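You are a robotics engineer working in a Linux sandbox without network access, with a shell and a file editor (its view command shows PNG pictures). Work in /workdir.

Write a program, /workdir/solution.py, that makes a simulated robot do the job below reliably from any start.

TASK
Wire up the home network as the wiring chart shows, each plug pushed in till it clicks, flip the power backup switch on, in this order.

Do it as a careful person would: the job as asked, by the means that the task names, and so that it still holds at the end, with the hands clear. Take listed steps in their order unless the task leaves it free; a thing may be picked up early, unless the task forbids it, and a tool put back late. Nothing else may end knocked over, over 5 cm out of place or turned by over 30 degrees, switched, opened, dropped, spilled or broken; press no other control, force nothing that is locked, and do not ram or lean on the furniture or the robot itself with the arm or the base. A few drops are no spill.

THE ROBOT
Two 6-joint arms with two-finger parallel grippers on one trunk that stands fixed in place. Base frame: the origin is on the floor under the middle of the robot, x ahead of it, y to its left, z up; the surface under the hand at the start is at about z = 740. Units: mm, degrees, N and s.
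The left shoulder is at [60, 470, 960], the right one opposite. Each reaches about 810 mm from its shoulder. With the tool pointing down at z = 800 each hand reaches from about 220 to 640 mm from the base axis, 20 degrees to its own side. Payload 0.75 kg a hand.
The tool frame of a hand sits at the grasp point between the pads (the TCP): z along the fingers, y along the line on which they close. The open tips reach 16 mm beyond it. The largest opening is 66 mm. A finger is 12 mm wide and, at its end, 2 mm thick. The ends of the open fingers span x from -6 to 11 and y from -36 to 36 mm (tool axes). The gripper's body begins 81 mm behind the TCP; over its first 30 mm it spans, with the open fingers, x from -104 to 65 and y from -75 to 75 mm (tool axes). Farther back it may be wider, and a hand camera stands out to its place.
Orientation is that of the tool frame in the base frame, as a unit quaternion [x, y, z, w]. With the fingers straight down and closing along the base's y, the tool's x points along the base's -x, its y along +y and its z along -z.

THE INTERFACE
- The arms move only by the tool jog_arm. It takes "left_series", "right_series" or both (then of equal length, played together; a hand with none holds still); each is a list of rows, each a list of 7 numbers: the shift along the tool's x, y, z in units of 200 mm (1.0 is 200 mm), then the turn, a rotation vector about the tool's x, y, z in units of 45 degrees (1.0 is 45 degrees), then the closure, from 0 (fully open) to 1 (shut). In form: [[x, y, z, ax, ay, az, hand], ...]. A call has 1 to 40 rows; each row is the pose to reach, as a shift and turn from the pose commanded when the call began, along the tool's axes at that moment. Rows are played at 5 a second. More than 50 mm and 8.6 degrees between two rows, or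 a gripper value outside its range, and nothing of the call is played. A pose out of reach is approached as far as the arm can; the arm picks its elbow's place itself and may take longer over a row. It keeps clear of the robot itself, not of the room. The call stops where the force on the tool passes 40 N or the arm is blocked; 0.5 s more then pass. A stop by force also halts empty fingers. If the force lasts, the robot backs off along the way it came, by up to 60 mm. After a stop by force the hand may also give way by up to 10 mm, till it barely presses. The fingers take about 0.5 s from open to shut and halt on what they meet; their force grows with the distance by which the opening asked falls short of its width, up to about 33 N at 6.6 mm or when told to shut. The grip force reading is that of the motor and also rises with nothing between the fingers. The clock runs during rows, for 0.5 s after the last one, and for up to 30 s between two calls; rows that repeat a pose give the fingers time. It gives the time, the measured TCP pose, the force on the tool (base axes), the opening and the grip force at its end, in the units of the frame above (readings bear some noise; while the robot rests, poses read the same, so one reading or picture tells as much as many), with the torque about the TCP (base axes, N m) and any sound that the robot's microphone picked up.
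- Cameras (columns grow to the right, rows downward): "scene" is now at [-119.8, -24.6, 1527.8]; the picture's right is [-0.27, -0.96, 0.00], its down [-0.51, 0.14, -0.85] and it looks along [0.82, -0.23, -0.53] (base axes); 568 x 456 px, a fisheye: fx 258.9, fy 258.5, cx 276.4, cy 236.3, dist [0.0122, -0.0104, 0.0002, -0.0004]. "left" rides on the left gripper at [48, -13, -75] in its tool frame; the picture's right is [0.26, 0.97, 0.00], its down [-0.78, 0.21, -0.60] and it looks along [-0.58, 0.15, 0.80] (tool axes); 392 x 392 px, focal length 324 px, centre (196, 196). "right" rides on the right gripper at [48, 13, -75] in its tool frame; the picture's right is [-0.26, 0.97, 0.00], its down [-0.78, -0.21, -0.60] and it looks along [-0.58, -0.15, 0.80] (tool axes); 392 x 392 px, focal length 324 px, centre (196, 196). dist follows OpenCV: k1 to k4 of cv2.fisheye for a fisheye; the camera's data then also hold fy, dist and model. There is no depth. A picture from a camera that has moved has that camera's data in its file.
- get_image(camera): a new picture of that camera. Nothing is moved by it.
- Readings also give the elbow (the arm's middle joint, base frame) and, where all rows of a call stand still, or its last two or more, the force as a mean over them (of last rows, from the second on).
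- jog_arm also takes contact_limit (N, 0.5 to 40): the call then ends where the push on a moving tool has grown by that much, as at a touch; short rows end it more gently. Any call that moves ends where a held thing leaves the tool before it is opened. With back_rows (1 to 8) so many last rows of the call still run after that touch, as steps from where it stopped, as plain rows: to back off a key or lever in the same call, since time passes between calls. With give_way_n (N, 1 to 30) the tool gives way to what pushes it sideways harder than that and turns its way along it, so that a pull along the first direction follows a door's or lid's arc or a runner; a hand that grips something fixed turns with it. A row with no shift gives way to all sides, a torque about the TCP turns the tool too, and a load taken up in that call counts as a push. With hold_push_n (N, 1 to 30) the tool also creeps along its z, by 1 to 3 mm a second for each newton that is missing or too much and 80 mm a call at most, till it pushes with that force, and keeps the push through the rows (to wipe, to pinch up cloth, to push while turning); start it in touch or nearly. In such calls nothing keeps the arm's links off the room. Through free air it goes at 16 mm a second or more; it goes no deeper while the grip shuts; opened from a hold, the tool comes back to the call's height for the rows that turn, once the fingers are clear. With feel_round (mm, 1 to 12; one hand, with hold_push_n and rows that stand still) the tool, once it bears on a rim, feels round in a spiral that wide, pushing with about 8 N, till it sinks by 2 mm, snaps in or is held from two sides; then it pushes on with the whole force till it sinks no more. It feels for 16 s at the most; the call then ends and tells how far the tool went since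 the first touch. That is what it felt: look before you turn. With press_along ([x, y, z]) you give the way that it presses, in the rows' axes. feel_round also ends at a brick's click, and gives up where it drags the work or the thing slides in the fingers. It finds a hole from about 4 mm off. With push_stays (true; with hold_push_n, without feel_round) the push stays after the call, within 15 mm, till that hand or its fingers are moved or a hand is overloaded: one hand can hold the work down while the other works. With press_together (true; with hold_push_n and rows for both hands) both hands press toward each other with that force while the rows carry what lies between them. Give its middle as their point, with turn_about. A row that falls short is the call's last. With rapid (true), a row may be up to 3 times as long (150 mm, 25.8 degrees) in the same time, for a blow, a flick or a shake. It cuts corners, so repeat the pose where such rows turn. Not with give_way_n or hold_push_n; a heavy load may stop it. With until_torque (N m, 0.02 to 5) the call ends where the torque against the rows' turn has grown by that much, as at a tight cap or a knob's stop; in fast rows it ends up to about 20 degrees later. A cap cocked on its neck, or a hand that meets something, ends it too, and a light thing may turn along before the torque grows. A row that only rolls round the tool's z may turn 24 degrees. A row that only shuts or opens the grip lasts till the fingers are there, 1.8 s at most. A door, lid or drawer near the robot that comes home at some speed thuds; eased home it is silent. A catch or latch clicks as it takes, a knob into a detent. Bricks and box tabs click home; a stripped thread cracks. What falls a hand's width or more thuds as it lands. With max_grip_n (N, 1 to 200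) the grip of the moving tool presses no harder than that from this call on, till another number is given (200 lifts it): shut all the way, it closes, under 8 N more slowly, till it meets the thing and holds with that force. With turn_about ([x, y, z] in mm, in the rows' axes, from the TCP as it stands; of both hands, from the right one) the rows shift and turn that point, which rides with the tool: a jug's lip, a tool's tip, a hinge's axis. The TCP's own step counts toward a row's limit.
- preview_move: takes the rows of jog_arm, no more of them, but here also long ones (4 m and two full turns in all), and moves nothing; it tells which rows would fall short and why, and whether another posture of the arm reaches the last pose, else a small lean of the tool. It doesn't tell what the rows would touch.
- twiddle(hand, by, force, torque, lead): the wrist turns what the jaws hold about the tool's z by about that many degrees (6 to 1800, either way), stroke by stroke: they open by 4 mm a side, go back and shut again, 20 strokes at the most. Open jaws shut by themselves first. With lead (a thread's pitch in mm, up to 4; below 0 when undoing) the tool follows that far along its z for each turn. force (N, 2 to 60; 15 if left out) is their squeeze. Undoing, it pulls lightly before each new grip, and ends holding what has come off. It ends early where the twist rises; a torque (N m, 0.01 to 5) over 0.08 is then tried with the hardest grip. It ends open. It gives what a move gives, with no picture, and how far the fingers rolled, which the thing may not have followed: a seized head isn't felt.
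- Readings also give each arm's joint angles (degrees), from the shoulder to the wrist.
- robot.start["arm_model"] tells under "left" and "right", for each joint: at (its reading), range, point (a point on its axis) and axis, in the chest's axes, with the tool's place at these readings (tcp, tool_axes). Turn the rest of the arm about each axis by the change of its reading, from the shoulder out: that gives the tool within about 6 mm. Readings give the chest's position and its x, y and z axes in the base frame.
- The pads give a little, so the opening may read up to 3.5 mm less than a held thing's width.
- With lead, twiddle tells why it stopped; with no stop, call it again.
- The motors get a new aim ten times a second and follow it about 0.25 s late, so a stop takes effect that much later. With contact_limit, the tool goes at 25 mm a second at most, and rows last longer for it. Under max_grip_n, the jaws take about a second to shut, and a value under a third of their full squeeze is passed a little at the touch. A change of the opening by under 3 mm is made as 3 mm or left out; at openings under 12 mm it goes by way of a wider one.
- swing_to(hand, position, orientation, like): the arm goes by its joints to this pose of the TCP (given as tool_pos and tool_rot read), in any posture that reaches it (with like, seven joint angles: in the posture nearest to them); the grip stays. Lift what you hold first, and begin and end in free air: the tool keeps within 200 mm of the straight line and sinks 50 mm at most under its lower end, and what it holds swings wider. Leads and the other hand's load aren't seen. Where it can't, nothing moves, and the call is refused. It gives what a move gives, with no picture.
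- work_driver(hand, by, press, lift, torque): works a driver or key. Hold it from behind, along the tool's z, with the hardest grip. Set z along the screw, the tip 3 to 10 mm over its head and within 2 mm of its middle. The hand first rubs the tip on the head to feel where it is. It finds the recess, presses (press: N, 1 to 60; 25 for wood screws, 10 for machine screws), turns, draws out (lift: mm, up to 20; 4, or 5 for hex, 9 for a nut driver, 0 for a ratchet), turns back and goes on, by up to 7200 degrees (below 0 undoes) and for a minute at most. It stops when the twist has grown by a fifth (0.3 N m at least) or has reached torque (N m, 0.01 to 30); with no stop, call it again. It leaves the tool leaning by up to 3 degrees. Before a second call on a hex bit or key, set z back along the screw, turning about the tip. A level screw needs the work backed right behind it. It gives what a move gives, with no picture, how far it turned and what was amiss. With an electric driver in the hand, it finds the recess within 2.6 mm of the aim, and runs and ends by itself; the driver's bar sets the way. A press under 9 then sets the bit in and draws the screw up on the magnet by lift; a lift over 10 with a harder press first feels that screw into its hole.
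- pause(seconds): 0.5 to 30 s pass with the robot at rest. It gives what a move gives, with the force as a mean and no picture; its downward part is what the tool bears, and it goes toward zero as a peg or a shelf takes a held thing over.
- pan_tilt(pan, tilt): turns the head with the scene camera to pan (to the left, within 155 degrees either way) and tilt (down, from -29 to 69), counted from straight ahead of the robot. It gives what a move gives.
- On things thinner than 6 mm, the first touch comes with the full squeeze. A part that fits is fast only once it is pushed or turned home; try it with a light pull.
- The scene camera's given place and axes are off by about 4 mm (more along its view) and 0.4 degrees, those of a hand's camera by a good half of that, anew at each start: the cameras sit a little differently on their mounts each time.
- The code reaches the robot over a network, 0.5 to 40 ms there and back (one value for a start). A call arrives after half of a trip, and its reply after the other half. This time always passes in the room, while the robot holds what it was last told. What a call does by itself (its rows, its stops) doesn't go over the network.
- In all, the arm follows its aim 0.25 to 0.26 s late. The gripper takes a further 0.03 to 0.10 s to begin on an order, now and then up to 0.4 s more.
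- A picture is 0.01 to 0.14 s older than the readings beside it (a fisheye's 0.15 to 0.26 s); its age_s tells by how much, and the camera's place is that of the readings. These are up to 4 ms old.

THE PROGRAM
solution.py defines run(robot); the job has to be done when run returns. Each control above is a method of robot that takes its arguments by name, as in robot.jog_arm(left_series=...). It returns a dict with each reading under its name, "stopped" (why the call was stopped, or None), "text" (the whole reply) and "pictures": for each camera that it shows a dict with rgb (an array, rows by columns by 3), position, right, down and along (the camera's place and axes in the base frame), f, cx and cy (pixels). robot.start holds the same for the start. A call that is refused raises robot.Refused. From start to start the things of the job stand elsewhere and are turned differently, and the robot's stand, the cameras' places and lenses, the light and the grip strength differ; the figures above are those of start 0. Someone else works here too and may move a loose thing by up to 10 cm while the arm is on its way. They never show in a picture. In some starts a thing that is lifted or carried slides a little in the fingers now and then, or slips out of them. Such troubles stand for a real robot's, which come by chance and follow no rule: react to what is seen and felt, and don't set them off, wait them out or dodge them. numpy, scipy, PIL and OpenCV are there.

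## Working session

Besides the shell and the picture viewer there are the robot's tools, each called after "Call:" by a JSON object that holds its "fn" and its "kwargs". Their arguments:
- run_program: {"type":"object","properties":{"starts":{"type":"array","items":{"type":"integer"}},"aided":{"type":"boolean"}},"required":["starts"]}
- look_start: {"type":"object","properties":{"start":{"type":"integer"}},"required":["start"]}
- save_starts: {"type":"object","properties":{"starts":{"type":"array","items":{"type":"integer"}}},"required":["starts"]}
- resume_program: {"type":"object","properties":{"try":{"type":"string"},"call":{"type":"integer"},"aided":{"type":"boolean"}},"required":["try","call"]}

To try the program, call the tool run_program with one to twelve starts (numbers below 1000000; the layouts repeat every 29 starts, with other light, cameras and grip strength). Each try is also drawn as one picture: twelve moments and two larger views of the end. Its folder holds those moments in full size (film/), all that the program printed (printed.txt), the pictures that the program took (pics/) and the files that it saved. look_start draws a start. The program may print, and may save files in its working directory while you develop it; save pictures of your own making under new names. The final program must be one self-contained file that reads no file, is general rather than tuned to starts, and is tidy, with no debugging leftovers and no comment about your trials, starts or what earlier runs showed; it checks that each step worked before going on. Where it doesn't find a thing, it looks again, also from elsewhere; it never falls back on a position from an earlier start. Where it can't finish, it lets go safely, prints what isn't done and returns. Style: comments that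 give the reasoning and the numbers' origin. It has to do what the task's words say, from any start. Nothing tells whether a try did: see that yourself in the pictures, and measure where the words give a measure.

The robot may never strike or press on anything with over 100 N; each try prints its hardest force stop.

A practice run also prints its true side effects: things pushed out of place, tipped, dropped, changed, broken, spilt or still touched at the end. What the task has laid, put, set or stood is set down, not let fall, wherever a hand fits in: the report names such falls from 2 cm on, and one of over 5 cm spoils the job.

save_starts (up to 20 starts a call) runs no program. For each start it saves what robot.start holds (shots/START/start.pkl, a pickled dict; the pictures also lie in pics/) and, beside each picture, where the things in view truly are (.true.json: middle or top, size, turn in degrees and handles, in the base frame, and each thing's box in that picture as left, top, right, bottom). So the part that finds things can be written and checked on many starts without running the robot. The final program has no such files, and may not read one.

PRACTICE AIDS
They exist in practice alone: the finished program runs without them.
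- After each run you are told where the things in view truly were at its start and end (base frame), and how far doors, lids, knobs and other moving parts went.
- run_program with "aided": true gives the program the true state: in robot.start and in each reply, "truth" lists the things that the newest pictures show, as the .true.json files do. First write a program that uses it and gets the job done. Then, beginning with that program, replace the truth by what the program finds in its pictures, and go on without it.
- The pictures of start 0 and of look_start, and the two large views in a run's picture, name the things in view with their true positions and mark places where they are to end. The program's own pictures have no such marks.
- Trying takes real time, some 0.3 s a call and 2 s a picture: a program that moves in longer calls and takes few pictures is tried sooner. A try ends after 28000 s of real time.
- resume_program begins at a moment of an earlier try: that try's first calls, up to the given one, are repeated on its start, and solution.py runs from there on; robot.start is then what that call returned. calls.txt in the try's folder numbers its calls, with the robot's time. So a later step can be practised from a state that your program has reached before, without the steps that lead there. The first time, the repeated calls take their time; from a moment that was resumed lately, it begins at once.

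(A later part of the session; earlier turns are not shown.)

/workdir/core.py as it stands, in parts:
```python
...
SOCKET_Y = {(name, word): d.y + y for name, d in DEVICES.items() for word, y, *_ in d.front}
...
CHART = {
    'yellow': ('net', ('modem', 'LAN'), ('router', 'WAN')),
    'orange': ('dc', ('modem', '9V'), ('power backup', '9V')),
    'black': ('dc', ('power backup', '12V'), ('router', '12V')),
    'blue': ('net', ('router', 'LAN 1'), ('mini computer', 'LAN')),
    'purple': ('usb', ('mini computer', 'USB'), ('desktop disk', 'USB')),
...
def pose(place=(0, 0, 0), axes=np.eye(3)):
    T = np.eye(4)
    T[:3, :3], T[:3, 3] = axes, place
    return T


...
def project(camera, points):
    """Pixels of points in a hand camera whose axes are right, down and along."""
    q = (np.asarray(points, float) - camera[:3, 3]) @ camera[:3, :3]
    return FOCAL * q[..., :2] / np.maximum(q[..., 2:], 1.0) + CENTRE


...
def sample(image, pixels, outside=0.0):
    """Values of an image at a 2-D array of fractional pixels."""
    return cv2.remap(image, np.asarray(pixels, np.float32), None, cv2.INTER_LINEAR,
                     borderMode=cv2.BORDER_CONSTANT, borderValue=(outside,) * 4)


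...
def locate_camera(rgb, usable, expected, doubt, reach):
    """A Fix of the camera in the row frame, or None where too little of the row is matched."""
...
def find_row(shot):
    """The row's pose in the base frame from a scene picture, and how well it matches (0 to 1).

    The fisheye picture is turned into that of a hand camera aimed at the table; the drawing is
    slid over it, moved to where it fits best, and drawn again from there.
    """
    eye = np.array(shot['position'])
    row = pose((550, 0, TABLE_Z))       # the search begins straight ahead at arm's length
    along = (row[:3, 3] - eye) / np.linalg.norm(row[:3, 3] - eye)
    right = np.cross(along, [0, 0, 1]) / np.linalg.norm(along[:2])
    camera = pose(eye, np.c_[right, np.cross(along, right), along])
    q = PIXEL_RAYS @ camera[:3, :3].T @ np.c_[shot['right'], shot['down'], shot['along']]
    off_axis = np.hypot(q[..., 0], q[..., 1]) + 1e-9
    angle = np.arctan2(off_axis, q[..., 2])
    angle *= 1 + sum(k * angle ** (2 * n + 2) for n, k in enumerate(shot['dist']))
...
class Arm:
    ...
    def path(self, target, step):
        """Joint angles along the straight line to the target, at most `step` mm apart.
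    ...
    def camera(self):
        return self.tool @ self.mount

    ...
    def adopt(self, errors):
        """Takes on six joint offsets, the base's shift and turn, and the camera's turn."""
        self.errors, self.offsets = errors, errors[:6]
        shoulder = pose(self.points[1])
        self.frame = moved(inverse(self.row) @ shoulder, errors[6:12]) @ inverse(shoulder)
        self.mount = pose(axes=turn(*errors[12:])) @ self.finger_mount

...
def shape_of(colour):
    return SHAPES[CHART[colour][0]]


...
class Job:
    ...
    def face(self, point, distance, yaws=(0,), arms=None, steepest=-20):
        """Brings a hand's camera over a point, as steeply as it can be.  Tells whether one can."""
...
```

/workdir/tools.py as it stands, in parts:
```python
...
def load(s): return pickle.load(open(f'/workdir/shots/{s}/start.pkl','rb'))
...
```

Call:
{"fn": "run_program", "kwargs": {"starts": [2430,2431,2432,2433,2434,2435,2436,2437,2438,2439,2440,2441], "aided": false}}

```text
start 2430: the program ran to its end; ended at 1676 s after 1173 calls; force stops 0; side effects: none; picture: runs/047_start2430/film.png
truly, at the start (base frame, mm): yellow network lead middle [289.0, 301.0, 743.0]; yellow network plug middle [423.0, 300.0, 746.0], turned -104.0 degrees; yellow network plug middle [408.0, 240.0, 746.0], turned -104.0 degrees; orange power lead middle [395.0, 144.0, 743.0]; orange power plug middle [492.0, 158.0, 746.0], turned -100.0 degrees; orange power plug middle [482.0, 97.0, 746.0], turned -100.0 degrees; black power lead middle [408.0, 392.0, 743.0]; black power plug middle [498.0, 434.0, 746.0], turned -83.0 degrees; black power plug middle [505.0, 373.0, 746.0], turned -83.0 degrees; blue network lead middle [322.0, -156.0, 746.0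]; blue network plug middle [394.0, -77.0, 746.0], turned -53.0 degrees; blue network plug middle [432.0, -127.0, 746.0], turned -53.0 degrees; purple usb lead middle [252.0, -179.0, 743.0]; purple usb plug middle [361.0, -187.0, 745.0], turned -111.0 degrees; purple usb plug middle [338.0, -245.0, 745.0], turned -111.0 degrees; green audio lead middle [401.0, 27.0, 743.0]
truly, at the end (base frame, mm): yellow network lead middle [427.0, 299.0, 760.0]; orange power lead middle [448.0, 331.0, 768.0]; orange power plug middle [534.0, 320.0, 780.0], turned -90.0 degrees; black power lead middle [444.0, 245.0, 763.0]; blue network lead middle [434.0, 67.0, 762.0]; purple usb lead middle [434.0, -102.0, 761.0]; green audio lead middle [427.0, -170.0, 761.0]; power backup switch middle [606.0, 295.0, 811.0], turned to 11.0 degrees (shut -11.0, open 11.0); memory module middle [400.0, -565.0, 769.0], turned -90.0 degrees; memory module middle [444.0, -565.0, 769.0], turned -90.0 degrees; network card middle [484.0, -562.0, 778.0], turned -90.0 degrees; graphics card middle [540.0, -564.0, 782.0], turned -90.0 degrees; slotted foam holder middle [518.0, -565.0, 754.0], turned -90.0 degrees; disk drive middle [588.0, -565.0, 786.0], turned -90.0 degrees; blue tape gun middle [412.0, 664.0, 769.0], turned 10.0 degrees; disk drive middle [634.0, -565.0, 786.0], turned -90.0 degrees
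truly, parts that move: power backup switch turns from -11 (shut) to 11 (open) degrees: -11 at the start, -11 to 11 on the way, 11 at the end
All is wired, and the switch is on.

start 2431: the program ran to its end; ended at 1744 s after 1200 calls; force stops 0; side effects: none; picture: runs/047_start2431/film.png
truly, at the start (base frame, mm): yellow network lead middle [357.0, 246.0, 743.0]; yellow network plug middle [490.0, 271.0, 746.0], turned -93.0 degrees; yellow network plug middle [487.0, 209.0, 746.0], turned -93.0 degrees; orange power lead middle [366.0, 100.0, 743.0]; orange power plug middle [448.0, 155.0, 746.0], turned -74.0 degrees; orange power plug middle [465.0, 96.0, 746.0], turned -74.0 degrees; black power lead middle [433.0, 385.0, 743.0]; black power plug middle [530.0, 366.0, 746.0], turned -119.0 degrees; black power plug middle [500.0, 312.0, 746.0], turned -119.0 degrees; blue network lead middle [376.0, -153.0, 743.0]; blue network plug middle [474.0, -101.0, 746.0], turned -79.0 degrees; blue network plug middle [486.0, -162.0, 746.0], turned -79.0 degrees; purple usb lead middle [343.0, -230.0, 744.0]; purple usb plug middle [449.0, -258.0, 745.0], turned -121.0 degrees; purple usb plug middle [416.0, -311.0, 745.0], turned -121.0 degrees; green audio lead middle [387.0, -48.0, 743.0]
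truly, at the end (base frame, mm): yellow network lead middle [427.0, 248.0, 758.0]; orange power lead middle [441.0, 306.0, 766.0]; orange power plug middle [534.0, 270.0, 780.0], turned -90.0 degrees; black power lead middle [442.0, 185.0, 764.0]; blue network lead middle [433.0, 9.0, 761.0]; purple usb lead middle [434.0, -152.0, 762.0]; green audio lead middle [427.0, -220.0, 762.0]; power backup switch middle [606.0, 245.0, 811.0], turned to 11.0 degrees (shut -11.0, open 11.0); memory module middle [400.0, -615.0, 769.0], turned -90.0 degrees; memory module middle [444.0, -615.0, 769.0], turned -90.0 degrees; blue tape gun middle [412.0, 614.0, 769.0], turned 10.0 degrees; network card middle [484.0, -612.0, 778.0], turned -90.0 degrees; graphics card middle [540.0, -614.0, 782.0], turned -90.0 degrees; slotted foam holder middle [518.0, -615.0, 754.0], turned -90.0 degrees; disk drive middle [588.0, -615.0, 786.0], turned -90.0 degrees
truly, parts that move: power backup switch turns from -11 (shut) to 11 (open) degrees: -11 at the start, -11 to 11 on the way, 11 at the end
All is wired, and the switch is on.

start 2432: the program ran to its end; ended at 1814 s after 1280 calls; force stops 2, the hardest at 40 N; side effects: none; picture: runs/047_start2432/film.png
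truly, at the start (base frame, mm): yellow network lead middle [364.0, 298.0, 743.0]; yellow network plug middle [498.0, 313.0, 746.0], turned -97.0 degrees; yellow network plug middle [490.0, 251.0, 746.0], turned -97.0 degrees; orange power lead middle [376.0, 92.0, 743.0]; orange power plug middle [472.0, 111.0, 746.0], turned -97.0 degrees; black power lead middle [426.0, 465.0, 743.0]; black power plug middle [508.0, 408.0, 746.0], turned -107.0 degrees; blue network lead middle [275.0, -55.0, 743.0]; blue network plug middle [381.0, -22.0, 746.0], turned -89.0 degrees; blue network plug middle [381.0, -84.0, 747.0], turned -90.0 degrees; purple usb lead middle [357.0, -341.0, 743.0]; purple usb plug middle [450.0, -286.0, 745.0], turned -76.0 degrees; purple usb plug middle [465.0, -346.0, 745.0], turned -76.0 degrees; green audio lead middle [385.0, -103.0, 743.0]; green audio plug middle [487.0, -38.0, 745.0], turned -73.0 degrees; green audio plug middle [506.0, -97.0, 745.0], turned -72.0 degrees
truly, at the end (base frame, mm): yellow network lead middle [427.0, 248.0, 759.0]; orange power lead middle [442.0, 306.0, 766.0]; orange power plug middle [534.0, 270.0, 780.0], turned -90.0 degrees; black power lead middle [441.0, 186.0, 765.0]; blue network lead middle [433.0, 11.0, 761.0]; purple usb lead middle [434.0, -152.0, 761.0]; green audio lead middle [427.0, -220.0, 761.0]; power backup switch middle [606.0, 245.0, 811.0], turned to 11.0 degrees (shut -11.0, open 11.0); memory module middle [400.0, -615.0, 769.0], turned -90.0 degrees; memory module middle [444.0, -615.0, 769.0], turned -90.0 degrees; blue tape gun middle [412.0, 614.0, 769.0], turned 10.0 degrees; network card middle [484.0, -612.0, 778.0], turned -90.0 degrees; graphics card middle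 [540.0, -614.0, 782.0], turned -90.0 degrees; slotted foam holder middle [518.0, -615.0, 754.0], turned -90.0 degrees; disk drive middle [588.0, -615.0, 786.0], turned -90.0 degrees; disk drive middle [634.0, -615.0, 786.0], turned -90.0 degrees
truly, parts that move: power backup switch turns from -11 (shut) to 11 (open) degrees: -11 at the start, -11 to 11 on the way, 11 at the end
blue plug: the plug has shifted in the fingers
All is wired, and the switch is on.

start 2433: the program ran to its end; ended at 1521 s after 1046 calls; force stops 0; side effects: none; picture: runs/047_start2433/film.png
truly, at the start (base frame, mm): yellow network lead middle [352.0, 226.0, 744.0]; yellow network plug middle [467.0, 298.0, 746.0], turned -69.0 degrees; yellow network plug middle [486.0, 238.0, 747.0], turned -75.0 degrees; orange power lead middle [395.0, 173.0, 743.0]; orange power plug middle [492.0, 157.0, 746.0], turned -117.0 degrees; orange power plug middle [464.0, 102.0, 746.0], turned -118.0 degrees; black power lead middle [273.0, 306.0, 743.0]; black power plug middle [362.0, 350.0, 746.0], turned -82.0 degrees; black power plug middle [371.0, 288.0, 746.0], turned -82.0 degrees; blue network lead middle [393.0, -188.0, 748.0]; blue network plug middle [498.0, -159.0, 746.0], turned -91.0 degrees; blue network plug middle [497.0, -221.0, 746.0], turned -91.0 degrees; purple usb lead middle [260.0, -192.0, 743.0]; purple usb plug middle [365.0, -164.0, 745.0], turned -92.0 degrees; purple usb plug middle [363.0, -226.0, 745.0], turned -92.0 degrees; green audio lead middle [382.0, -88.0, 743.0]
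truly, at the end (base frame, mm): yellow network lead middle [428.0, 246.0, 757.0]; orange power lead middle [443.0, 307.0, 763.0]; orange power plug middle [534.0, 270.0, 780.0], turned -91.0 degrees; black power lead middle [441.0, 185.0, 764.0]; blue network lead middle [434.0, 9.0, 762.0]; purple usb lead middle [434.0, -155.0, 762.0]; green audio lead middle [428.0, -221.0, 760.0]; power backup switch middle [606.0, 245.0, 811.0], turned to 11.0 degrees (shut -11.0, open 11.0); memory module middle [400.0, -615.0, 769.0], turned -90.0 degrees; memory module middle [444.0, -615.0, 769.0], turned -90.0 degrees; blue tape gun middle [412.0, 614.0, 769.0], turned 10.0 degrees; network card middle [484.0, -612.0, 778.0], turned -90.0 degrees; graphics card middle [540.0, -614.0, 782.0], turned -90.0 degrees; slotted foam holder middle [518.0, -615.0, 754.0], turned -90.0 degrees; disk drive middle [588.0, -615.0, 786.0], turned -90.0 degrees; disk drive middle [634.0, -615.0, 786.0], turned -90.0 degrees
truly, parts that move: power backup switch turns from -11 (shut) to 11 (open) degrees: -11 at the start, -11 to 11 on the way, 11 at the end
purple plug: the fingers closed to 0.0 mm on the plug
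All is wired, and the switch is on.

start 2434: the program ran to its end; ended at 1805 s after 1213 calls; force stops 0; side effects: none; picture: runs/047_start2434/film.png
truly, at the start (base frame, mm): yellow network lead middle [329.0, 11.0, 743.0]; yellow network plug middle [461.0, 36.0, 746.0], turned -92.0 degrees; yellow network plug middle [459.0, -26.0, 746.0], turned -92.0 degrees; orange power lead middle [429.0, -106.0, 743.0]; orange power plug middle [512.0, -159.0, 746.0], turned -104.0 degrees; black power lead middle [439.0, 262.0, 743.0]; black power plug middle [538.0, 254.0, 746.0], turned -113.0 degrees; black power plug middle [514.0, 197.0, 746.0], turned -113.0 degrees; blue network lead middle [320.0, -303.0, 743.0]; blue network plug middle [431.0, -314.0, 746.0], turned -112.0 degrees; blue network plug middle [406.0, -371.0, 746.0], turned -112.0 degrees; purple usb lead middle [388.0, -453.0, 743.0]; purple usb plug middle [491.0, -488.0, 745.0], turned -126.0 degrees; green audio lead middle [318.0, -214.0, 743.0]; green audio plug middle [425.0, -160.0, 745.0], turned -77.0 degrees; green audio plug middle [439.0, -221.0, 745.0], turned -77.0 degrees
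truly, at the end (base frame, mm): yellow network lead middle [426.0, 48.0, 760.0]; orange power lead middle [441.0, 104.0, 776.0]; orange power plug middle [534.0, 70.0, 780.0], turned -90.0 degrees; black power lead middle [448.0, -10.0, 761.0]; black power plug middle [534.0, 20.0, 780.0], turned -90.0 degrees; blue network lead middle [432.0, -194.0, 768.0]; purple usb lead middle [434.0, -353.0, 762.0]; purple usb plug middle [534.0, -415.0, 780.0], turned -90.0 degrees; green audio lead middle [428.0, -421.0, 761.0]; green audio plug middle [536.0, -507.0, 780.0], turned -90.0 degrees; power backup switch middle [606.0, 45.0, 811.0], turned to 11.0 degrees (shut -11.0, open 11.0); blue tape gun middle [412.0, 414.0, 769.0], turned 10.0 degrees; brown carton back bottom flap middle [289.0, 665.0, 751.0], turned to 0.0 degrees (shut 90.0, open 0.0); brown carton back wall middle [378.0, 665.0, 751.0], turned to 178.0 degrees (shut 90.0, open 0.0); brown carton back top flap middle [467.0, 665.0, 751.0], turned to 0.0 degrees (shut 90.0, open 0.0)
truly, parts that move: power backup switch turns from -11 (shut) to 11 (open) degrees: -11 at the start, -11 to 11 on the way, 11 at the end; brown carton back bottom flap turns from 90 (shut) to 0 (open) degrees: 0 at the start, 0 to 0 on the way, 0 at the end; brown carton back wall turns from 90 (shut) to 0 (open) degrees: 178 at the start, 178 to 178 on the way, 178 at the end; brown carton back top flap turns from 90 (shut) to 0 (open) degrees: 0 at the start, 0 to 0 on the way, 0 at the end
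All is wired, and the switch is on.

start 2435: the program ran to its end; ended at 1594 s after 1088 calls; force stops 0; side effects: none; picture: runs/047_start2435/film.png
truly, at the start (base frame, mm): yellow network lead middle [395.0, 77.0, 743.0]; yellow network plug middle [526.0, 105.0, 746.0], turned -91.0 degrees; yellow network plug middle [526.0, 43.0, 746.0], turned -91.0 degrees; orange power lead middle [396.0, -76.0, 743.0]; orange power plug middle [458.0, 1.0, 746.0], turned -56.0 degrees; orange power plug middle [492.0, -50.0, 746.0], turned -56.0 degrees; black power lead middle [332.0, 167.0, 743.0]; black power plug middle [428.0, 192.0, 746.0], turned -94.0 degrees; black power plug middle [424.0, 130.0, 746.0], turned -94.0 degrees; blue network lead middle [336.0, -208.0, 745.0]; blue network plug middle [446.0, -218.0, 747.0], turned -109.0 degrees; blue network plug middle [421.0, -278.0, 746.0], turned -114.0 degrees; purple usb lead middle [411.0, -429.0, 743.0]; purple usb plug middle [495.0, -360.0, 745.0], turned -67.0 degrees; green audio lead middle [325.0, -190.0, 746.0]; green audio plug middle [400.0, -95.0, 746.0], turned -54.0 degrees
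truly, at the end (base frame, mm): yellow network lead middle [425.0, 153.0, 763.0]; orange power lead middle [442.0, 202.0, 767.0]; orange power plug middle [534.0, 170.0, 780.0], turned 90.0 degrees; black power lead middle [441.0, 85.0, 765.0]; blue network lead middle [433.0, -91.0, 761.0]; purple usb lead middle [434.0, -252.0, 762.0]; green audio lead middle [427.0, -321.0, 763.0]; green audio plug middle [536.0, -407.0, 780.0], turned 90.0 degrees; power backup switch middle [606.0, 145.0, 811.0], turned to 11.0 degrees (shut -11.0, open 11.0); blue tape gun middle [412.0, 514.0, 769.0], turned 10.0 degrees; memory module middle [400.0, -715.0, 769.0], turned -90.0 degrees; memory module middle [444.0, -715.0, 769.0], turned -90.0 degrees; network card middle [484.0, -712.0, 778.0], turned -90.0 degrees; graphics card middle [540.0, -714.0, 782.0], turned -90.0 degrees; brown carton back bottom flap middle [289.0, 765.0, 751.0], turned to 0.0 degrees (shut 90.0, open 0.0); brown carton back wall middle [378.0, 765.0, 751.0], turned to 178.0 degrees (shut 90.0, open 0.0)
truly, parts that move: power backup switch turns from -11 (shut) to 11 (open) degrees: -11 at the start, -11 to 11 on the way, 11 at the end; brown carton back bottom flap turns from 90 (shut) to 0 (open) degrees: 0 at the start, 0 to 0 on the way, 0 at the end; brown carton back wall turns from 90 (shut) to 0 (open) degrees: 178 at the start, 178 to 178 on the way, 178 at the end; brown carton back top flap turns from 90 (shut) to 0 (open) degrees: 0 at the start, 0 to 0 on the way, 0 at the end
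All is wired, and the switch is on.

start 2436: the program ran to its end; ended at 1563 s after 1070 calls; force stops 0; side effects: none; picture: runs/047_start2436/film.png
truly, at the start (base frame, mm): yellow network lead middle [392.0, 312.0, 743.0]; yellow network plug middle [526.0, 315.0, 746.0], turned -99.0 degrees; yellow network plug middle [515.0, 254.0, 746.0], turned -102.0 degrees; orange power lead middle [365.0, 107.0, 743.0]; orange power plug middle [456.0, 147.0, 746.0], turned -84.0 degrees; orange power plug middle [462.0, 85.0, 746.0], turned -84.0 degrees; black power lead middle [297.0, 338.0, 745.0]; black power plug middle [392.0, 361.0, 746.0], turned -91.0 degrees; black power plug middle [386.0, 339.0, 750.0], turned -71.0 degrees; blue network lead middle [290.0, -149.0, 743.0]; blue network plug middle [398.0, -131.0, 746.0], turned -97.0 degrees; blue network plug middle [391.0, -192.0, 746.0], turned -97.0 degrees; purple usb lead middle [396.0, -240.0, 743.0]; purple usb plug middle [483.0, -304.0, 745.0], turned -111.0 degrees; green audio lead middle [390.0, -56.0, 743.0]; green audio plug middle [507.0, -28.0, 745.0], turned -91.0 degrees
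truly, at the end (base frame, mm): yellow network lead middle [427.0, 248.0, 759.0]; orange power lead middle [442.0, 306.0, 765.0]; orange power plug middle [534.0, 270.0, 780.0], turned -90.0 degrees; black power lead middle [442.0, 187.0, 764.0]; blue network lead middle [433.0, 8.0, 761.0]; purple usb lead middle [434.0, -153.0, 762.0]; green audio lead middle [429.0, -213.0, 770.0]; power backup switch middle [606.0, 245.0, 811.0], turned to 11.0 degrees (shut -11.0, open 11.0); memory module middle [400.0, -615.0, 769.0], turned -90.0 degrees; memory module middle [444.0, -615.0, 769.0], turned -90.0 degrees; network card middle [484.0, -612.0, 778.0], turned -90.0 degrees; blue tape gun middle [412.0, 614.0, 769.0], turned 10.0 degrees; graphics card middle [540.0, -614.0, 782.0], turned -90.0 degrees; slotted foam holder middle [518.0, -615.0, 754.0], turned -90.0 degrees; disk drive middle [588.0, -615.0, 786.0], turned -90.0 degrees; disk drive middle [634.0, -615.0, 786.0], turned -90.0 degrees
truly, parts that move: power backup switch turns from -11 (shut) to 11 (open) degrees: -11 at the start, -11 to 11 on the way, 11 at the end
All is wired, and the switch is on.

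start 2437: the program ran to its end; ended at 1616 s after 1136 calls; force stops 0; side effects: none; picture: runs/047_start2437/film.png
truly, at the start (base frame, mm): yellow network lead middle [300.0, 190.0, 743.0]; yellow network plug middle [422.0, 249.0, 746.0], turned -78.0 degrees; yellow network plug middle [435.0, 188.0, 746.0], turned -78.0 degrees; orange power lead middle [364.0, 115.0, 743.0]; orange power plug middle [456.0, 150.0, 746.0], turned -87.0 degrees; orange power plug middle [459.0, 88.0, 746.0], turned -87.0 degrees; black power lead middle [386.0, 343.0, 743.0]; black power plug middle [469.0, 396.0, 746.0], turned -76.0 degrees; black power plug middle [484.0, 336.0, 746.0], turned -76.0 degrees; blue network lead middle [330.0, -161.0, 743.0]; blue network plug middle [441.0, -163.0, 746.0], turned -107.0 degrees; blue network plug middle [422.0, -222.0, 746.0], turned -107.0 degrees; purple usb lead middle [392.0, -340.0, 743.0]; purple usb plug middle [475.0, -270.0, 745.0], turned -66.0 degrees; purple usb plug middle [500.0, -327.0, 745.0], turned -66.0 degrees; green audio lead middle [304.0, -13.0, 743.0]
truly, at the end (base frame, mm): yellow network lead middle [427.0, 248.0, 758.0]; orange power lead middle [442.0, 306.0, 766.0]; orange power plug middle [534.0, 270.0, 780.0], turned -90.0 degrees; black power lead middle [441.0, 185.0, 764.0]; blue network lead middle [433.0, 9.0, 760.0]; purple usb lead middle [434.0, -152.0, 761.0]; green audio lead middle [427.0, -221.0, 761.0]; power backup switch middle [606.0, 245.0, 811.0], turned to 11.0 degrees (shut -11.0, open 11.0); memory module middle [400.0, -615.0, 769.0], turned -90.0 degrees; memory module middle [444.0, -615.0, 769.0], turned -90.0 degrees; blue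 tape gun middle [412.0, 614.0, 769.0], turned 10.0 degrees; network card middle [484.0, -612.0, 778.0], turned -90.0 degrees; graphics card middle [540.0, -614.0, 782.0], turned -90.0 degrees; slotted foam holder middle [518.0, -615.0, 754.0], turned -90.0 degrees; disk drive middle [588.0, -615.0, 786.0], turned -90.0 degrees; disk drive middle [634.0, -615.0, 786.0], turned -90.0 degrees
truly, parts that move: power backup switch turns from -11 (shut) to 11 (open) degrees: -11 at the start, -11 to 11 on the way, 11 at the end
All is wired, and the switch is on.

start 2438: the program ran to its end; ended at 1554 s after 1067 calls; force stops 0; side effects: none; picture: runs/047_start2438/film.png
truly, at the start (base frame, mm): yellow network lead middle [334.0, 132.0, 743.0]; yellow network plug middle [469.0, 127.0, 746.0], turned -106.0 degrees; yellow network plug middle [452.0, 67.0, 746.0], turned -106.0 degrees; orange power lead middle [413.0, 3.0, 743.0]; orange power plug middle [511.0, 14.0, 746.0], turned -102.0 degrees; orange power plug middle [499.0, -47.0, 746.0], turned -102.0 degrees; black power lead middle [419.0, 359.0, 743.0]; black power plug middle [504.0, 309.0, 746.0], turned -103.0 degrees; blue network lead middle [324.0, -277.0, 743.0]; blue network plug middle [430.0, -245.0, 746.0], turned -90.0 degrees; blue network plug middle [430.0, -307.0, 746.0], turned -90.0 degrees; purple usb lead middle [404.0, -394.0, 743.0]; green audio lead middle [387.0, -126.0, 743.0]; green audio plug middle [507.0, -144.0, 745.0], turned -113.0 degrees; green audio plug middle [482.0, -201.0, 745.0], turned -113.0 degrees; power backup switch middle [606.0, 145.0, 811.0], turned to -11.0 degrees (shut -11.0, open 11.0)
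truly, at the end (base frame, mm): yellow network lead middle [427.0, 148.0, 759.0]; orange power lead middle [442.0, 206.0, 765.0]; orange power plug middle [534.0, 170.0, 780.0], turned -90.0 degrees; black power lead middle [441.0, 86.0, 764.0]; blue network lead middle [433.0, -92.0, 761.0]; purple usb lead middle [434.0, -252.0, 762.0]; green audio lead middle [428.0, -321.0, 761.0]; green audio plug middle [536.0, -407.0, 780.0], turned -90.0 degrees; power backup switch middle [606.0, 145.0, 811.0], turned to 11.0 degrees (shut -11.0, open 11.0); blue tape gun middle [412.0, 514.0, 769.0], turned 10.0 degrees; memory module middle [400.0, -715.0, 769.0], turned -90.0 degrees; memory module middle [444.0, -715.0, 769.0], turned -90.0 degrees; network card middle [484.0, -712.0, 778.0], turned -90.0 degrees; graphics card middle [540.0, -714.0, 782.0], turned -90.0 degrees; slotted foam holder middle [518.0, -715.0, 754.0], turned -90.0 degrees; brown carton back bottom flap middle [289.0, 765.0, 751.0], turned to 0.0 degrees (shut 90.0, open 0.0)
truly, parts that move: power backup switch turns from -11 (shut) to 11 (open) degrees: -11 at the start, -11 to 11 on the way, 11 at the end; brown carton back bottom flap turns from 90 (shut) to 0 (open) degrees: 0 at the start, 0 to 0 on the way, 0 at the end; brown carton back wall turns from 90 (shut) to 0 (open) degrees: 178 at the start, 178 to 178 on the way, 178 at the end; brown carton back top flap turns from 90 (shut) to 0 (open) degrees: 0 at the start, 0 to 0 on the way, 0 at the end
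All is wired, and the switch is on.

start 2439: the program ran to its end; ended at 1732 s after 1149 calls; force stops 0; side effects: none; picture: runs/047_start2439/film.png
truly, at the start (base frame, mm): yellow network lead middle [316.0, 170.0, 743.0]; yellow network plug middle [448.0, 197.0, 746.0], turned -92.0 degrees; yellow network plug middle [447.0, 135.0, 746.0], turned -92.0 degrees; orange power lead middle [416.0, -25.0, 743.0]; orange power plug middle [477.0, 52.0, 746.0], turned -56.0 degrees; orange power plug middle [511.0, 1.0, 746.0], turned -56.0 degrees; black power lead middle [385.0, 285.0, 743.0]; black power plug middle [480.0, 313.0, 746.0], turned -92.0 degrees; black power plug middle [478.0, 251.0, 746.0], turned -92.0 degrees; blue network lead middle [413.0, -236.0, 744.0]; blue network plug middle [510.0, -222.0, 746.0], turned -111.0 degrees; blue network plug middle [520.0, -291.0, 746.0], turned -103.0 degrees; purple usb lead middle [265.0, -336.0, 743.0]; purple usb plug middle [367.0, -300.0, 745.0], turned -87.0 degrees; purple usb plug middle [370.0, -362.0, 745.0], turned -87.0 degrees; green audio lead middle [385.0, -176.0, 744.0]
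truly, at the end (base frame, mm): yellow network lead middle [427.0, 198.0, 759.0]; orange power lead middle [441.0, 252.0, 771.0]; orange power plug middle [534.0, 220.0, 780.0], turned 90.0 degrees; black power lead middle [441.0, 136.0, 765.0]; blue network lead middle [433.0, -42.0, 761.0]; purple usb lead middle [434.0, -202.0, 762.0]; green audio lead middle [428.0, -270.0, 759.0]; power backup switch middle [606.0, 195.0, 811.0], turned to 11.0 degrees (shut -11.0, open 11.0); blue tape gun middle [412.0, 564.0, 769.0], turned 10.0 degrees; memory module middle [400.0, -665.0, 769.0], turned -90.0 degrees; memory module middle [444.0, -665.0, 769.0], turned -90.0 degrees; network card middle [484.0, -662.0, 778.0], turned -90.0 degrees; graphics card middle [540.0, -664.0, 782.0], turned -90.0 degrees; slotted foam holder middle [518.0, -665.0, 754.0], turned -90.0 degrees; disk drive middle [588.0, -665.0, 786.0], turned -90.0 degrees; disk drive middle [634.0, -665.0, 786.0], turned -90.0 degrees
truly, parts that move: power backup switch turns from -11 (shut) to 11 (open) degrees: -11 at the start, -11 to 11 on the way, 11 at the end
All is wired, and the switch is on.

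start 2440: the program ran to its end; ended at 1615 s after 1085 calls; force stops 0; side effects: none; picture: runs/047_start2440/film.png
truly, at the start (base frame, mm): yellow network lead middle [364.0, 279.0, 743.0]; yellow network plug middle [499.0, 272.0, 746.0], turned -107.0 degrees; yellow network plug middle [481.0, 212.0, 746.0], turned -107.0 degrees; orange power lead middle [345.0, 115.0, 743.0]; orange power plug middle [443.0, 132.0, 746.0], turned -98.0 degrees; orange power plug middle [434.0, 70.0, 746.0], turned -98.0 degrees; black power lead middle [339.0, 360.0, 743.0]; black power plug middle [438.0, 369.0, 746.0], turned -103.0 degrees; black power plug middle [424.0, 309.0, 746.0], turned -103.0 degrees; blue network lead middle [276.0, -151.0, 743.0]; blue network plug middle [385.0, -137.0, 746.0], turned -99.0 degrees; blue network plug middle [375.0, -199.0, 746.0], turned -99.0 degrees; purple usb lead middle [324.0, -280.0, 743.0]; purple usb plug middle [427.0, -246.0, 745.0], turned -88.0 degrees; purple usb plug middle [429.0, -308.0, 745.0], turned -88.0 degrees; green audio lead middle [328.0, -17.0, 743.0]
truly, at the end (base frame, mm): yellow network lead middle [427.0, 249.0, 759.0]; orange power lead middle [442.0, 305.0, 766.0]; orange power plug middle [534.0, 270.0, 780.0], turned -90.0 degrees; black power lead middle [441.0, 185.0, 765.0]; blue network lead middle [433.0, 9.0, 761.0]; purple usb lead middle [434.0, -152.0, 761.0]; green audio lead middle [431.0, -211.0, 767.0]; power backup switch middle [606.0, 245.0, 811.0], turned to 11.0 degrees (shut -11.0, open 11.0); memory module middle [400.0, -615.0, 769.0], turned -90.0 degrees; memory module middle [444.0, -615.0, 769.0], turned -90.0 degrees; blue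 tape gun middle [412.0, 614.0, 769.0], turned 10.0 degrees; network card middle [484.0, -612.0, 778.0], turned -90.0 degrees; graphics card middle [540.0, -614.0, 782.0], turned -90.0 degrees; slotted foam holder middle [518.0, -615.0, 754.0], turned -90.0 degrees; disk drive middle [588.0, -615.0, 786.0], turned -90.0 degrees; disk drive middle [634.0, -615.0, 786.0], turned -90.0 degrees
truly, parts that move: power backup switch turns from -11 (shut) to 11 (open) degrees: -11 at the start, -11 to 11 on the way, 11 at the end
All is wired, and the switch is on.

start 2441: the program ran to its end; ended at 1529 s after 1078 calls; force stops 1, the hardest at 40 N; side effects: none; picture: runs/047_start2441/film.png
truly, at the start (base frame, mm): yellow network lead middle [353.0, 287.0, 743.0]; yellow network plug middle [478.0, 337.0, 746.0], turned -81.0 degrees; yellow network plug middle [487.0, 276.0, 746.0], turned -82.0 degrees; orange power lead middle [368.0, 43.0, 743.0]; orange power plug middle [450.0, 99.0, 746.0], turned -74.0 degrees; orange power plug middle [467.0, 39.0, 746.0], turned -74.0 degrees; black power lead middle [285.0, 312.0, 744.0]; black power plug middle [369.0, 364.0, 746.0], turned -76.0 degrees; black power plug middle [384.0, 303.0, 746.0], turned -77.0 degrees; blue network lead middle [303.0, -78.0, 743.0]; blue network plug middle [406.0, -118.0, 746.0], turned -127.0 degrees; blue network plug middle [368.0, -167.0, 746.0], turned -127.0 degrees; purple usb lead middle [394.0, -274.0, 743.0]; green audio lead middle [389.0, -77.0, 748.0]; green audio plug middle [499.0, -29.0, 745.0], turned -82.0 degrees; green audio plug middle [508.0, -91.0, 745.0], turned -82.0 degrees
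truly, at the end (base frame, mm): yellow network lead middle [427.0, 248.0, 759.0]; orange power lead middle [441.0, 306.0, 766.0]; orange power plug middle [534.0, 270.0, 780.0], turned -90.0 degrees; black power lead middle [441.0, 186.0, 765.0]; blue network lead middle [433.0, 9.0, 761.0]; purple usb lead middle [434.0, -152.0, 761.0]; green audio lead middle [427.0, -221.0, 763.0]; power backup switch middle [606.0, 245.0, 811.0], turned to 11.0 degrees (shut -11.0, open 11.0); memory module middle [400.0, -615.0, 769.0], turned -90.0 degrees; memory module middle [444.0, -615.0, 769.0], turned -90.0 degrees; blue tape gun middle [412.0, 614.0, 769.0], turned 10.0 degrees; network card middle [484.0, -612.0, 778.0], turned -90.0 degrees; graphics card middle [540.0, -614.0, 782.0], turned -90.0 degrees; slotted foam holder middle [518.0, -615.0, 754.0], turned -90.0 degrees; disk drive middle [588.0, -615.0, 786.0], turned -90.0 degrees; disk drive middle [634.0, -615.0, 786.0], turned -90.0 degrees
truly, parts that move: power backup switch turns from -11 (shut) to 11 (open) degrees: -11 at the start, -11 to 11 on the way, 11 at the end
All is wired, and the switch is on.
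```

```bash
cd /workdir && ls runs/047_start2430 runs/047_start2430/film && ls runs/047_start2430/pics | tail -24 | tr '\n' ' '; echo; tail -5 runs/047_start2430/calls.txt | cut -c1-250; for d in runs/047_*; do echo "$d $(grep -c snap $d/calls.txt) $(grep -c -E 'pop|thud' $d/calls.txt) $(grep -c stopped $d/calls.txt)"; done
```

```text
runs/047_start2430:
calls.txt
film
film.png
pics
printed.txt
solution.py

runs/047_start2430/film:
00_0s.png
01_44s.png
02_96s.png
03_159s.png
04_251s.png
05_384s.png
06_588s.png
07_729s.png
08_902s.png
09_1109s.png
10_1365s.png
11_1676s.png
941_right.json 941_right.png 978_right.json 978_right.png 980_right.json 980_right.png 983_left.json 983_left.png 985_left.json 985_left.png 987_left.json 987_left.png 989_left.json 989_left.png 991_left.json 991_left.png 993_left.json 993_left.png 995_left.json 995_left.png 997_left.json 997_left.png 999_left.json 999_left.png 
1169 1669.1 s jog_arm
1170 1670.7 s jog_arm
1171 1672.2 s jog_arm
1172 1672.2 s get_image
1173 1676.1 s jog_arm
runs/047_start2430 0 0 0
runs/047_start2431 0 0 0
runs/047_start2432 0 0 0
runs/047_start2433 0 0 0
runs/047_start2434 0 0 0
runs/047_start2435 0 0 0
runs/047_start2436 0 0 0
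runs/047_start2437 0 0 0
runs/047_start2438 0 0 0
runs/047_start2439 0 0 0
runs/047_start2440 0 0 0
runs/047_start2441 0 0 0
```

```bash
cd /workdir && cat runs/047_start2430/pics/983_left.json | head -c 700; echo; cat > t67.py <<'EOF'
"""Top view of the socket row, stitched from each run's last inspection pictures."""
import sys,glob,json,os,re,cv2,numpy as np,core as C
YO={2:-100,3:-50,11:100,12:50,14:-100,19:100,23:50,27:-200,28:-100}
strips=[]
for d in sorted(glob.glob(f'runs/{sys.argv[1]}_*')):
    s=int(d.split('start')[1]);O=np.array([548,85+YO.get(s%29,0),740.])
    fs=sorted(glob.glob(d+'/pics/*.png'),key=lambda f:int(os.path.basename(f).split('_')[0]))
    fs=[f for f in fs if 'scene' not in f]
    ns=[int(os.path.basename(f).split('_')[0]) for f in fs]
    # the last long gap between pictures is the pressing pass
    k=max(i for i in range(1,len(ns)) if ns[i]-ns[i-1]>80)
    use=[k-1]
    while ns[use[-1]]-ns[use[-1]-1]<9 and len(use)<24: use.append(use[-1]-1)
    S=2;ys=np.arange(335,-425,-1/S);xs=np.arange(8,-62,-1/S)
    P=np.stack([*np.meshgrid(xs,ys,indexing='ij'),np.full((len(xs),len(ys)),44.)],-1)
    out=np.zeros(P.shape[:2]+(3,),np.uint8);best=np.full(P.shape[:2],1e9)
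    for i in use:
        j=json.load(open(fs[i][:-4]+'.json'));rgb=cv2.imread(fs[i])[...,::-1].copy()
        R=np.c_[j['right'],j['down'],j['along']];U,_,V=np.linalg.svd(R)
        cam=C.pose(np.array(j['position'])-O,U@V)
        known=np.ones((392,392),bool);known[300:]=False
        f=C.locate_camera(rgb,known,cam,(8,4),55)
        if f is None or f.count<20: continue
        px=C.project(f.camera,P);ok=(px>4).all(-1)&(px[...,0]<388)&(px[...,1]<290)
        c=np.where(ok,np.abs(P[...,1]-f.camera[1,3]),1e9)
        key=np.array(sorted(C.SOCKET_Y.values()));near=key[np.abs(P[0,:,1][:,None]-key).argmin(1)]
        c=np.where(ok,np.abs(near-f.camera[1,3])[None],1e9)
        m=c<best;out[m]=C.sample(rgb,px)[m];best[m]=c[m]
    cv2.putText(out,str(s),(2,132),0,.55,(255,255,255),2);strips+= [out,np.full((4,)+out.shape[1:],255,np.uint8)]
cv2.imwrite('v/a.png',np.vstack(strips)[...,::-1])
EOF
python t67.py 047
```

```text
{"position": [408.9, 70.2, 912.8], "right": [0.1223, 0.9925, -0.009], "down": [0.6916, -0.0788, 0.7179], "along": [0.7117, -0.094, -0.6961], "f": 324.2, "cx": 196.0, "cy": 196.0, "age_s": 0.024}
```

View /workdir/v/a.png

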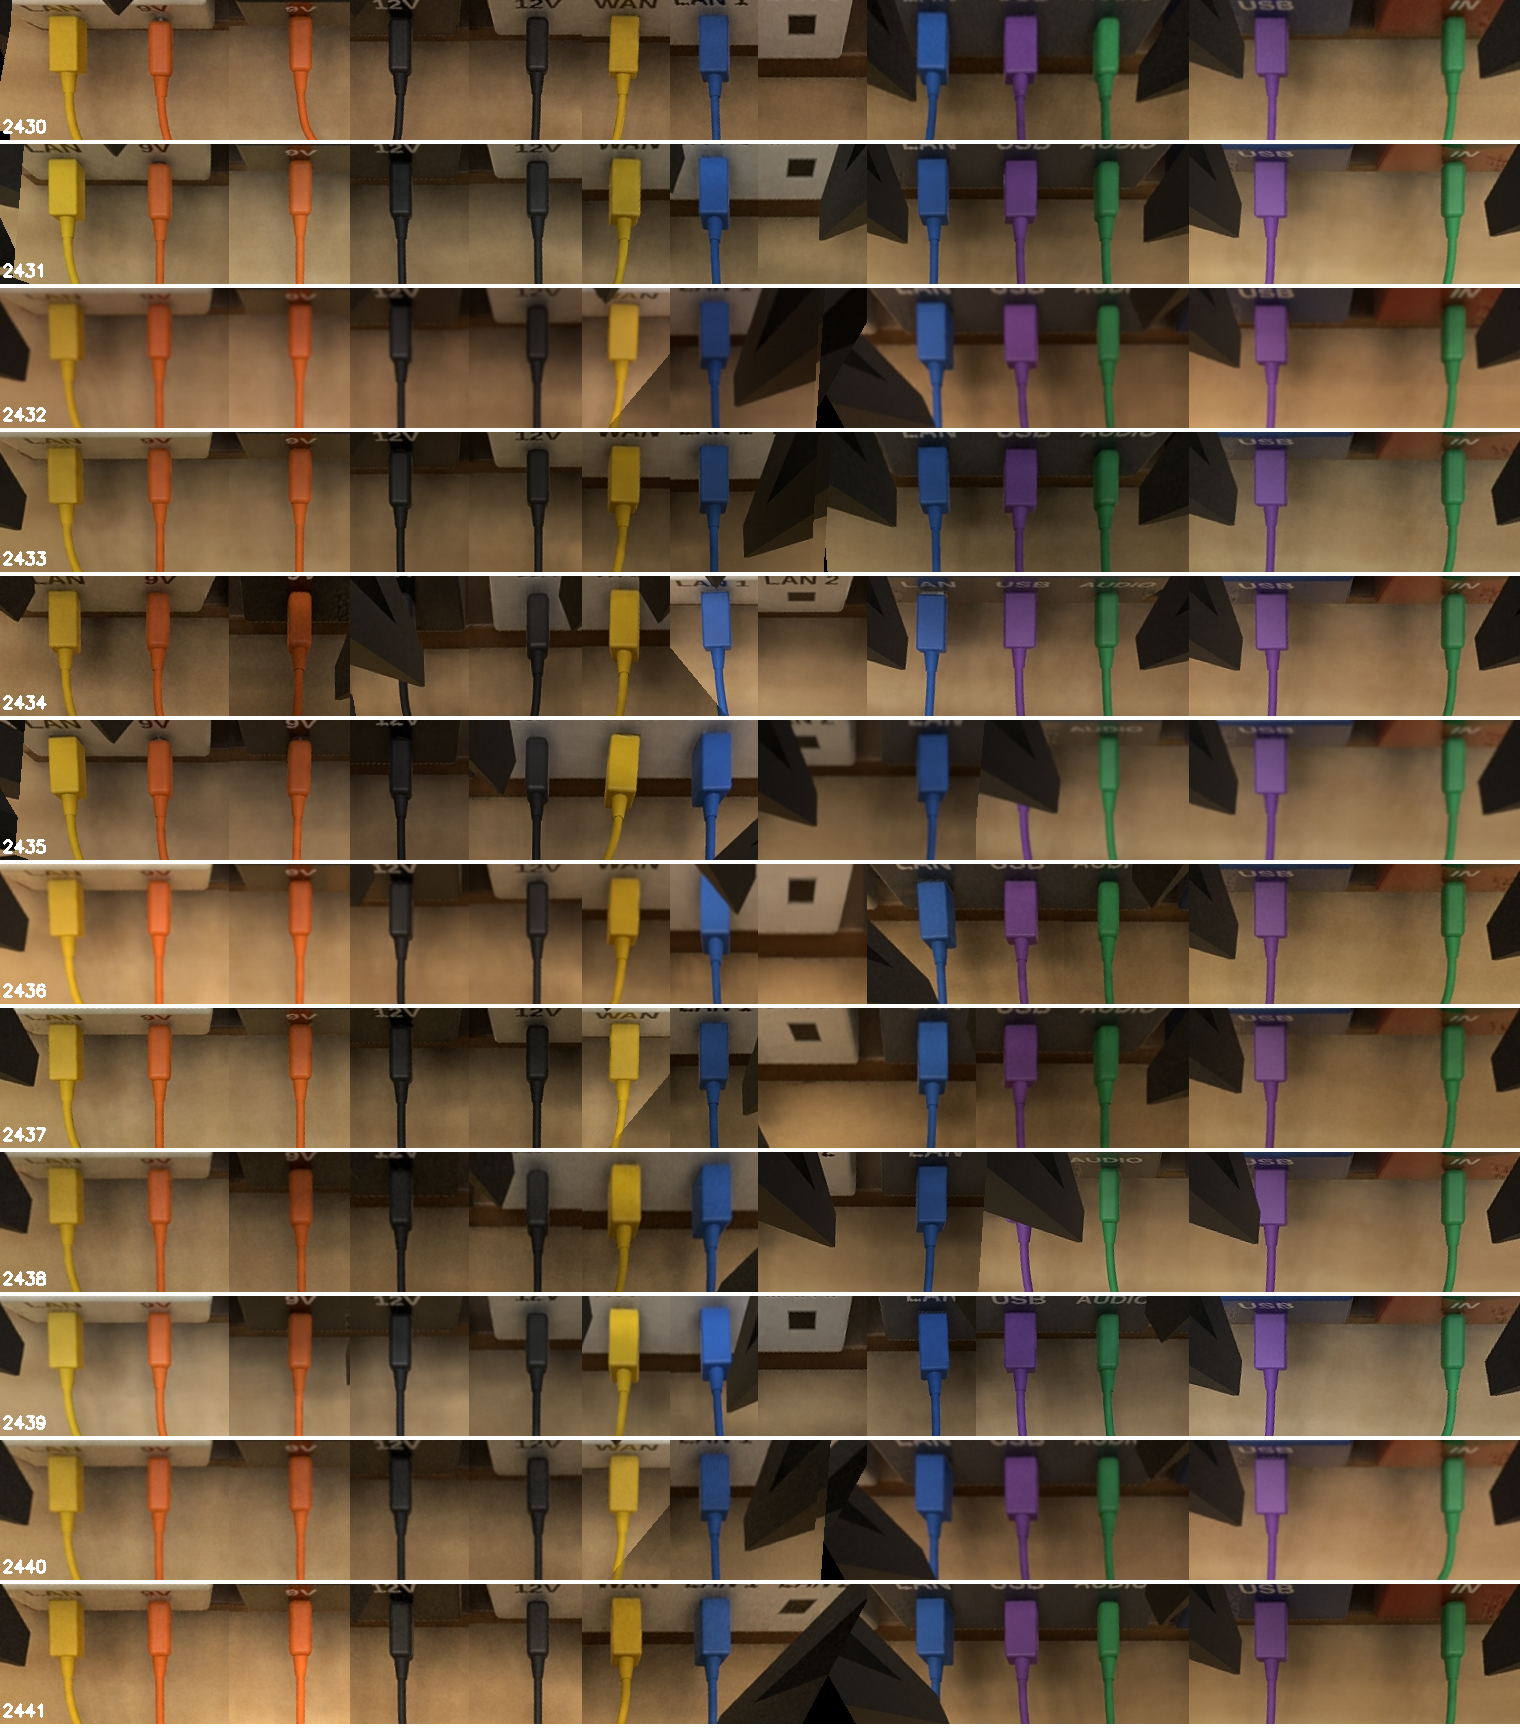

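```bash
cd /workdir && cat dev.py | head -50; cat t34.py; tail -n1 runs/047_start243[245]/calls.txt runs/047_start2441/calls.txt; ls shots | head -3
```

```text
import pickle, time, traceback
np.set_printoptions(precision=2,suppress=True,linewidth=170)
class Spy:
    def __init__(s,robot): s._r=robot; s.start=robot.start; s.Refused=robot.Refused; s.log=[('start',{},robot.start)]; s.notes=[]
    def __getattr__(s,n):
        f=getattr(s._r,n)
        def g(**k):
            r=f(**k); s.log.append((n,k,r)); return r
        return g
    def dump(s): pickle.dump(s.log,open('log.pkl','wb')); pickle.dump(s.notes,open('notes.pkl','wb'))
def wrap(fn):
    def run(robot):
        spy=Spy(robot)
        try: fn(spy)
        except Exception: print(traceback.format_exc()[-900:])
        finally: spy.dump()
    return run
import os
START=int(os.getcwd().split('start')[-1]) if 'start' in os.getcwd() else 0
YOFFS={2:-100,3:-50,11:100,12:50,14:-100,19:100}
ORIGIN=np.array([548,85+YOFFS.get(START%29,0),740.])
# final true state of all plugs near sockets, from the last sighting in the log
import pickle,sys,glob,numpy as np,core as C
YOFFS={2:-100,3:-50,11:100,12:50,14:-100,19:100,23:50,27:-200,28:-100}
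for d in sorted(glob.glob(f'runs/{sys.argv[1]}_start*'),key=lambda d:int(d.split('start')[-1])):
    S=int(d.split('start')[-1]);O=np.array([548,85+YOFFS.get(S%29,0),740.])
    log=pickle.load(open(d+'/log.pkl','rb'));last={}
    for i,(n,k,r) in enumerate(log):
        for t in r.get('truth',[]) or []:
            if t['name'].endswith('plug'):
                c=t['centre']-O;col=t['name'].split()[0]
                for s in C.CHART[col][1:]:
                    if abs(c[1]-C.SOCKET_Y[s])<6 and c[0]>-35 and c[2]>30: last[col,s]=(i,c,t.get('tilt'))
    print(S,' '.join(f"{col[:2]}{last[col,s][1][0]-(C.shape_of(col).nose-10)/2+14:+.1f}/{last[col,s][2]:.0f}" if (col,s) in last else col[:2]+'--' for col in C.CHART for s in C.CHART[col][1:]))
==> runs/047_start2432/calls.txt <==
1280 1814.0 s jog_arm

==> runs/047_start2434/calls.txt <==
1213 1805.5 s jog_arm

==> runs/047_start2435/calls.txt <==
1088 1593.7 s jog_arm

==> runs/047_start2441/calls.txt <==
1078 1529.1 s jog_arm
0
1
10
```

```bash
cd /workdir && cat > chk.py <<'EOF'

import os, pickle
class Wrap:
    def __init__(s, r):
        s._r = r; s.Refused = r.Refused
        base = pickle.load(open('/workdir/shots/0/start.pkl', 'rb'))
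        s.start = dict(r.start, arm_model=base['arm_model'])
        s.start.setdefault('chest position', base['chest position'])
    def __getattr__(s, n): return getattr(s._r, n)
def run(robot):
    S = int(os.getcwd().split('start')[-1].split('_')[0])
    O = np.array([548, 85 + {2:-100,3:-50,11:100,12:50,14:-100,19:100,23:50,27:-200,28:-100}.get(S % 29, 0), 740.])
    w = Wrap(robot); job = Job(w); job.middle = -O[1]; last = {}
    for arm in job.arms:
        arm.row = pose(O); arm.adopt(arm.errors)
    job.seated = {s: c for c in CHART for s in CHART[c][1:]}
    for y in (290, 160, 40, -30, -170, -300, -380):
        if job.face(np.array([-20., y, 40]), 260, [0]):
            for t in w.get_image(camera=job.active.hand).get('truth', []):
                if t['name'].endswith('plug'):
                    c = np.array(t['centre']) - O; col = t['name'].split()[0]
                    for s in CHART[col][1:]:
                        if abs(c[1] - SOCKET_Y[s]) < 6 and c[0] > -35 and c[2] > 30: last[col, s] = c[0] - (shape_of(col).nose - 10) / 2 + 14
    print(S, ' '.join(f"{col[:3]}{last[col, s]:+.1f}" if (col, s) in last else col[:3] + '--' for col in CHART for s in CHART[col][1:]))
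EOF
cat core.py chk.py > solution.py
```

```text
(no output)
```

Call:
{"fn": "resume_program", "kwargs": {"try": "047_start2434", "call": 1213, "aided": true}}

```text
start 2434: the program ran to its end; ended at 1828 s after 15 calls; force stops 0; side effects: none; picture: runs/048_start2434/film.png
truly, at the start (base frame, mm): yellow network lead middle [329.0, 11.0, 743.0]; yellow network plug middle [461.0, 36.0, 746.0], turned -92.0 degrees; yellow network plug middle [459.0, -26.0, 746.0], turned -92.0 degrees; orange power lead middle [429.0, -106.0, 743.0]; orange power plug middle [512.0, -159.0, 746.0], turned -104.0 degrees; black power lead middle [439.0, 262.0, 743.0]; black power plug middle [538.0, 254.0, 746.0], turned -113.0 degrees; black power plug middle [514.0, 197.0, 746.0], turned -113.0 degrees; blue network lead middle [320.0, -303.0, 743.0]; blue network plug middle [431.0, -314.0, 746.0], turned -112.0 degrees; blue network plug middle [406.0, -371.0, 746.0], turned -112.0 degrees; purple usb lead middle [388.0, -453.0, 743.0]; purple usb plug middle [491.0, -488.0, 745.0], turned -126.0 degrees; green audio lead middle [318.0, -214.0, 743.0]; green audio plug middle [425.0, -160.0, 745.0], turned -77.0 degrees; green audio plug middle [439.0, -221.0, 745.0], turned -77.0 degrees
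truly, at the end (base frame, mm): yellow network lead middle [426.0, 48.0, 760.0]; orange power lead middle [441.0, 104.0, 776.0]; orange power plug middle [534.0, 70.0, 780.0], turned -90.0 degrees; orange power plug middle [534.0, 141.0, 780.0], turned -115.0 degrees; black power lead middle [448.0, -10.0, 761.0]; black power plug middle [534.0, 20.0, 780.0], turned -90.0 degrees; blue network lead middle [432.0, -194.0, 768.0]; purple usb lead middle [434.0, -353.0, 762.0]; purple usb plug middle [534.0, -415.0, 780.0], turned -90.0 degrees; green audio lead middle [428.0, -421.0, 761.0]; green audio plug middle [536.0, -507.0, 780.0], turned -90.0 degrees; power backup switch middle [606.0, 45.0, 811.0], turned to 11.0 degrees (shut -11.0, open 11.0); blue tape gun middle [412.0, 414.0, 769.0], turned 10.0 degrees; brown carton back bottom flap middle [289.0, 665.0, 751.0], turned to 0.0 degrees (shut 90.0, open 0.0); brown carton back wall middle [378.0, 665.0, 751.0], turned to 178.0 degrees (shut 90.0, open 0.0); brown carton back top flap middle [467.0, 665.0, 751.0], turned to 0.0 degrees (shut 90.0, open 0.0)
truly, parts that move: power backup switch turns from -11 (shut) to 11 (open) degrees: 11 at the start, 11 to 11 on the way, 11 at the end; brown carton back bottom flap turns from 90 (shut) to 0 (open) degrees: 0 at the start, 0 to 0 on the way, 0 at the end; brown carton back wall turns from 90 (shut) to 0 (open) degrees: 178 at the start, 178 to 178 on the way, 178 at the end; brown carton back top flap turns from 90 (shut) to 0 (open) degrees: 0 at the start, 0 to 0 on the way, 0 at the end
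2434 yel+0.5 yel-0.5 ora+0.0 ora+0.0 bla+0.0 bla-1.0 blu-0.5 blu+0.5 pur+0.5 pur+0.5 gre+0.0 gre+0.0
```

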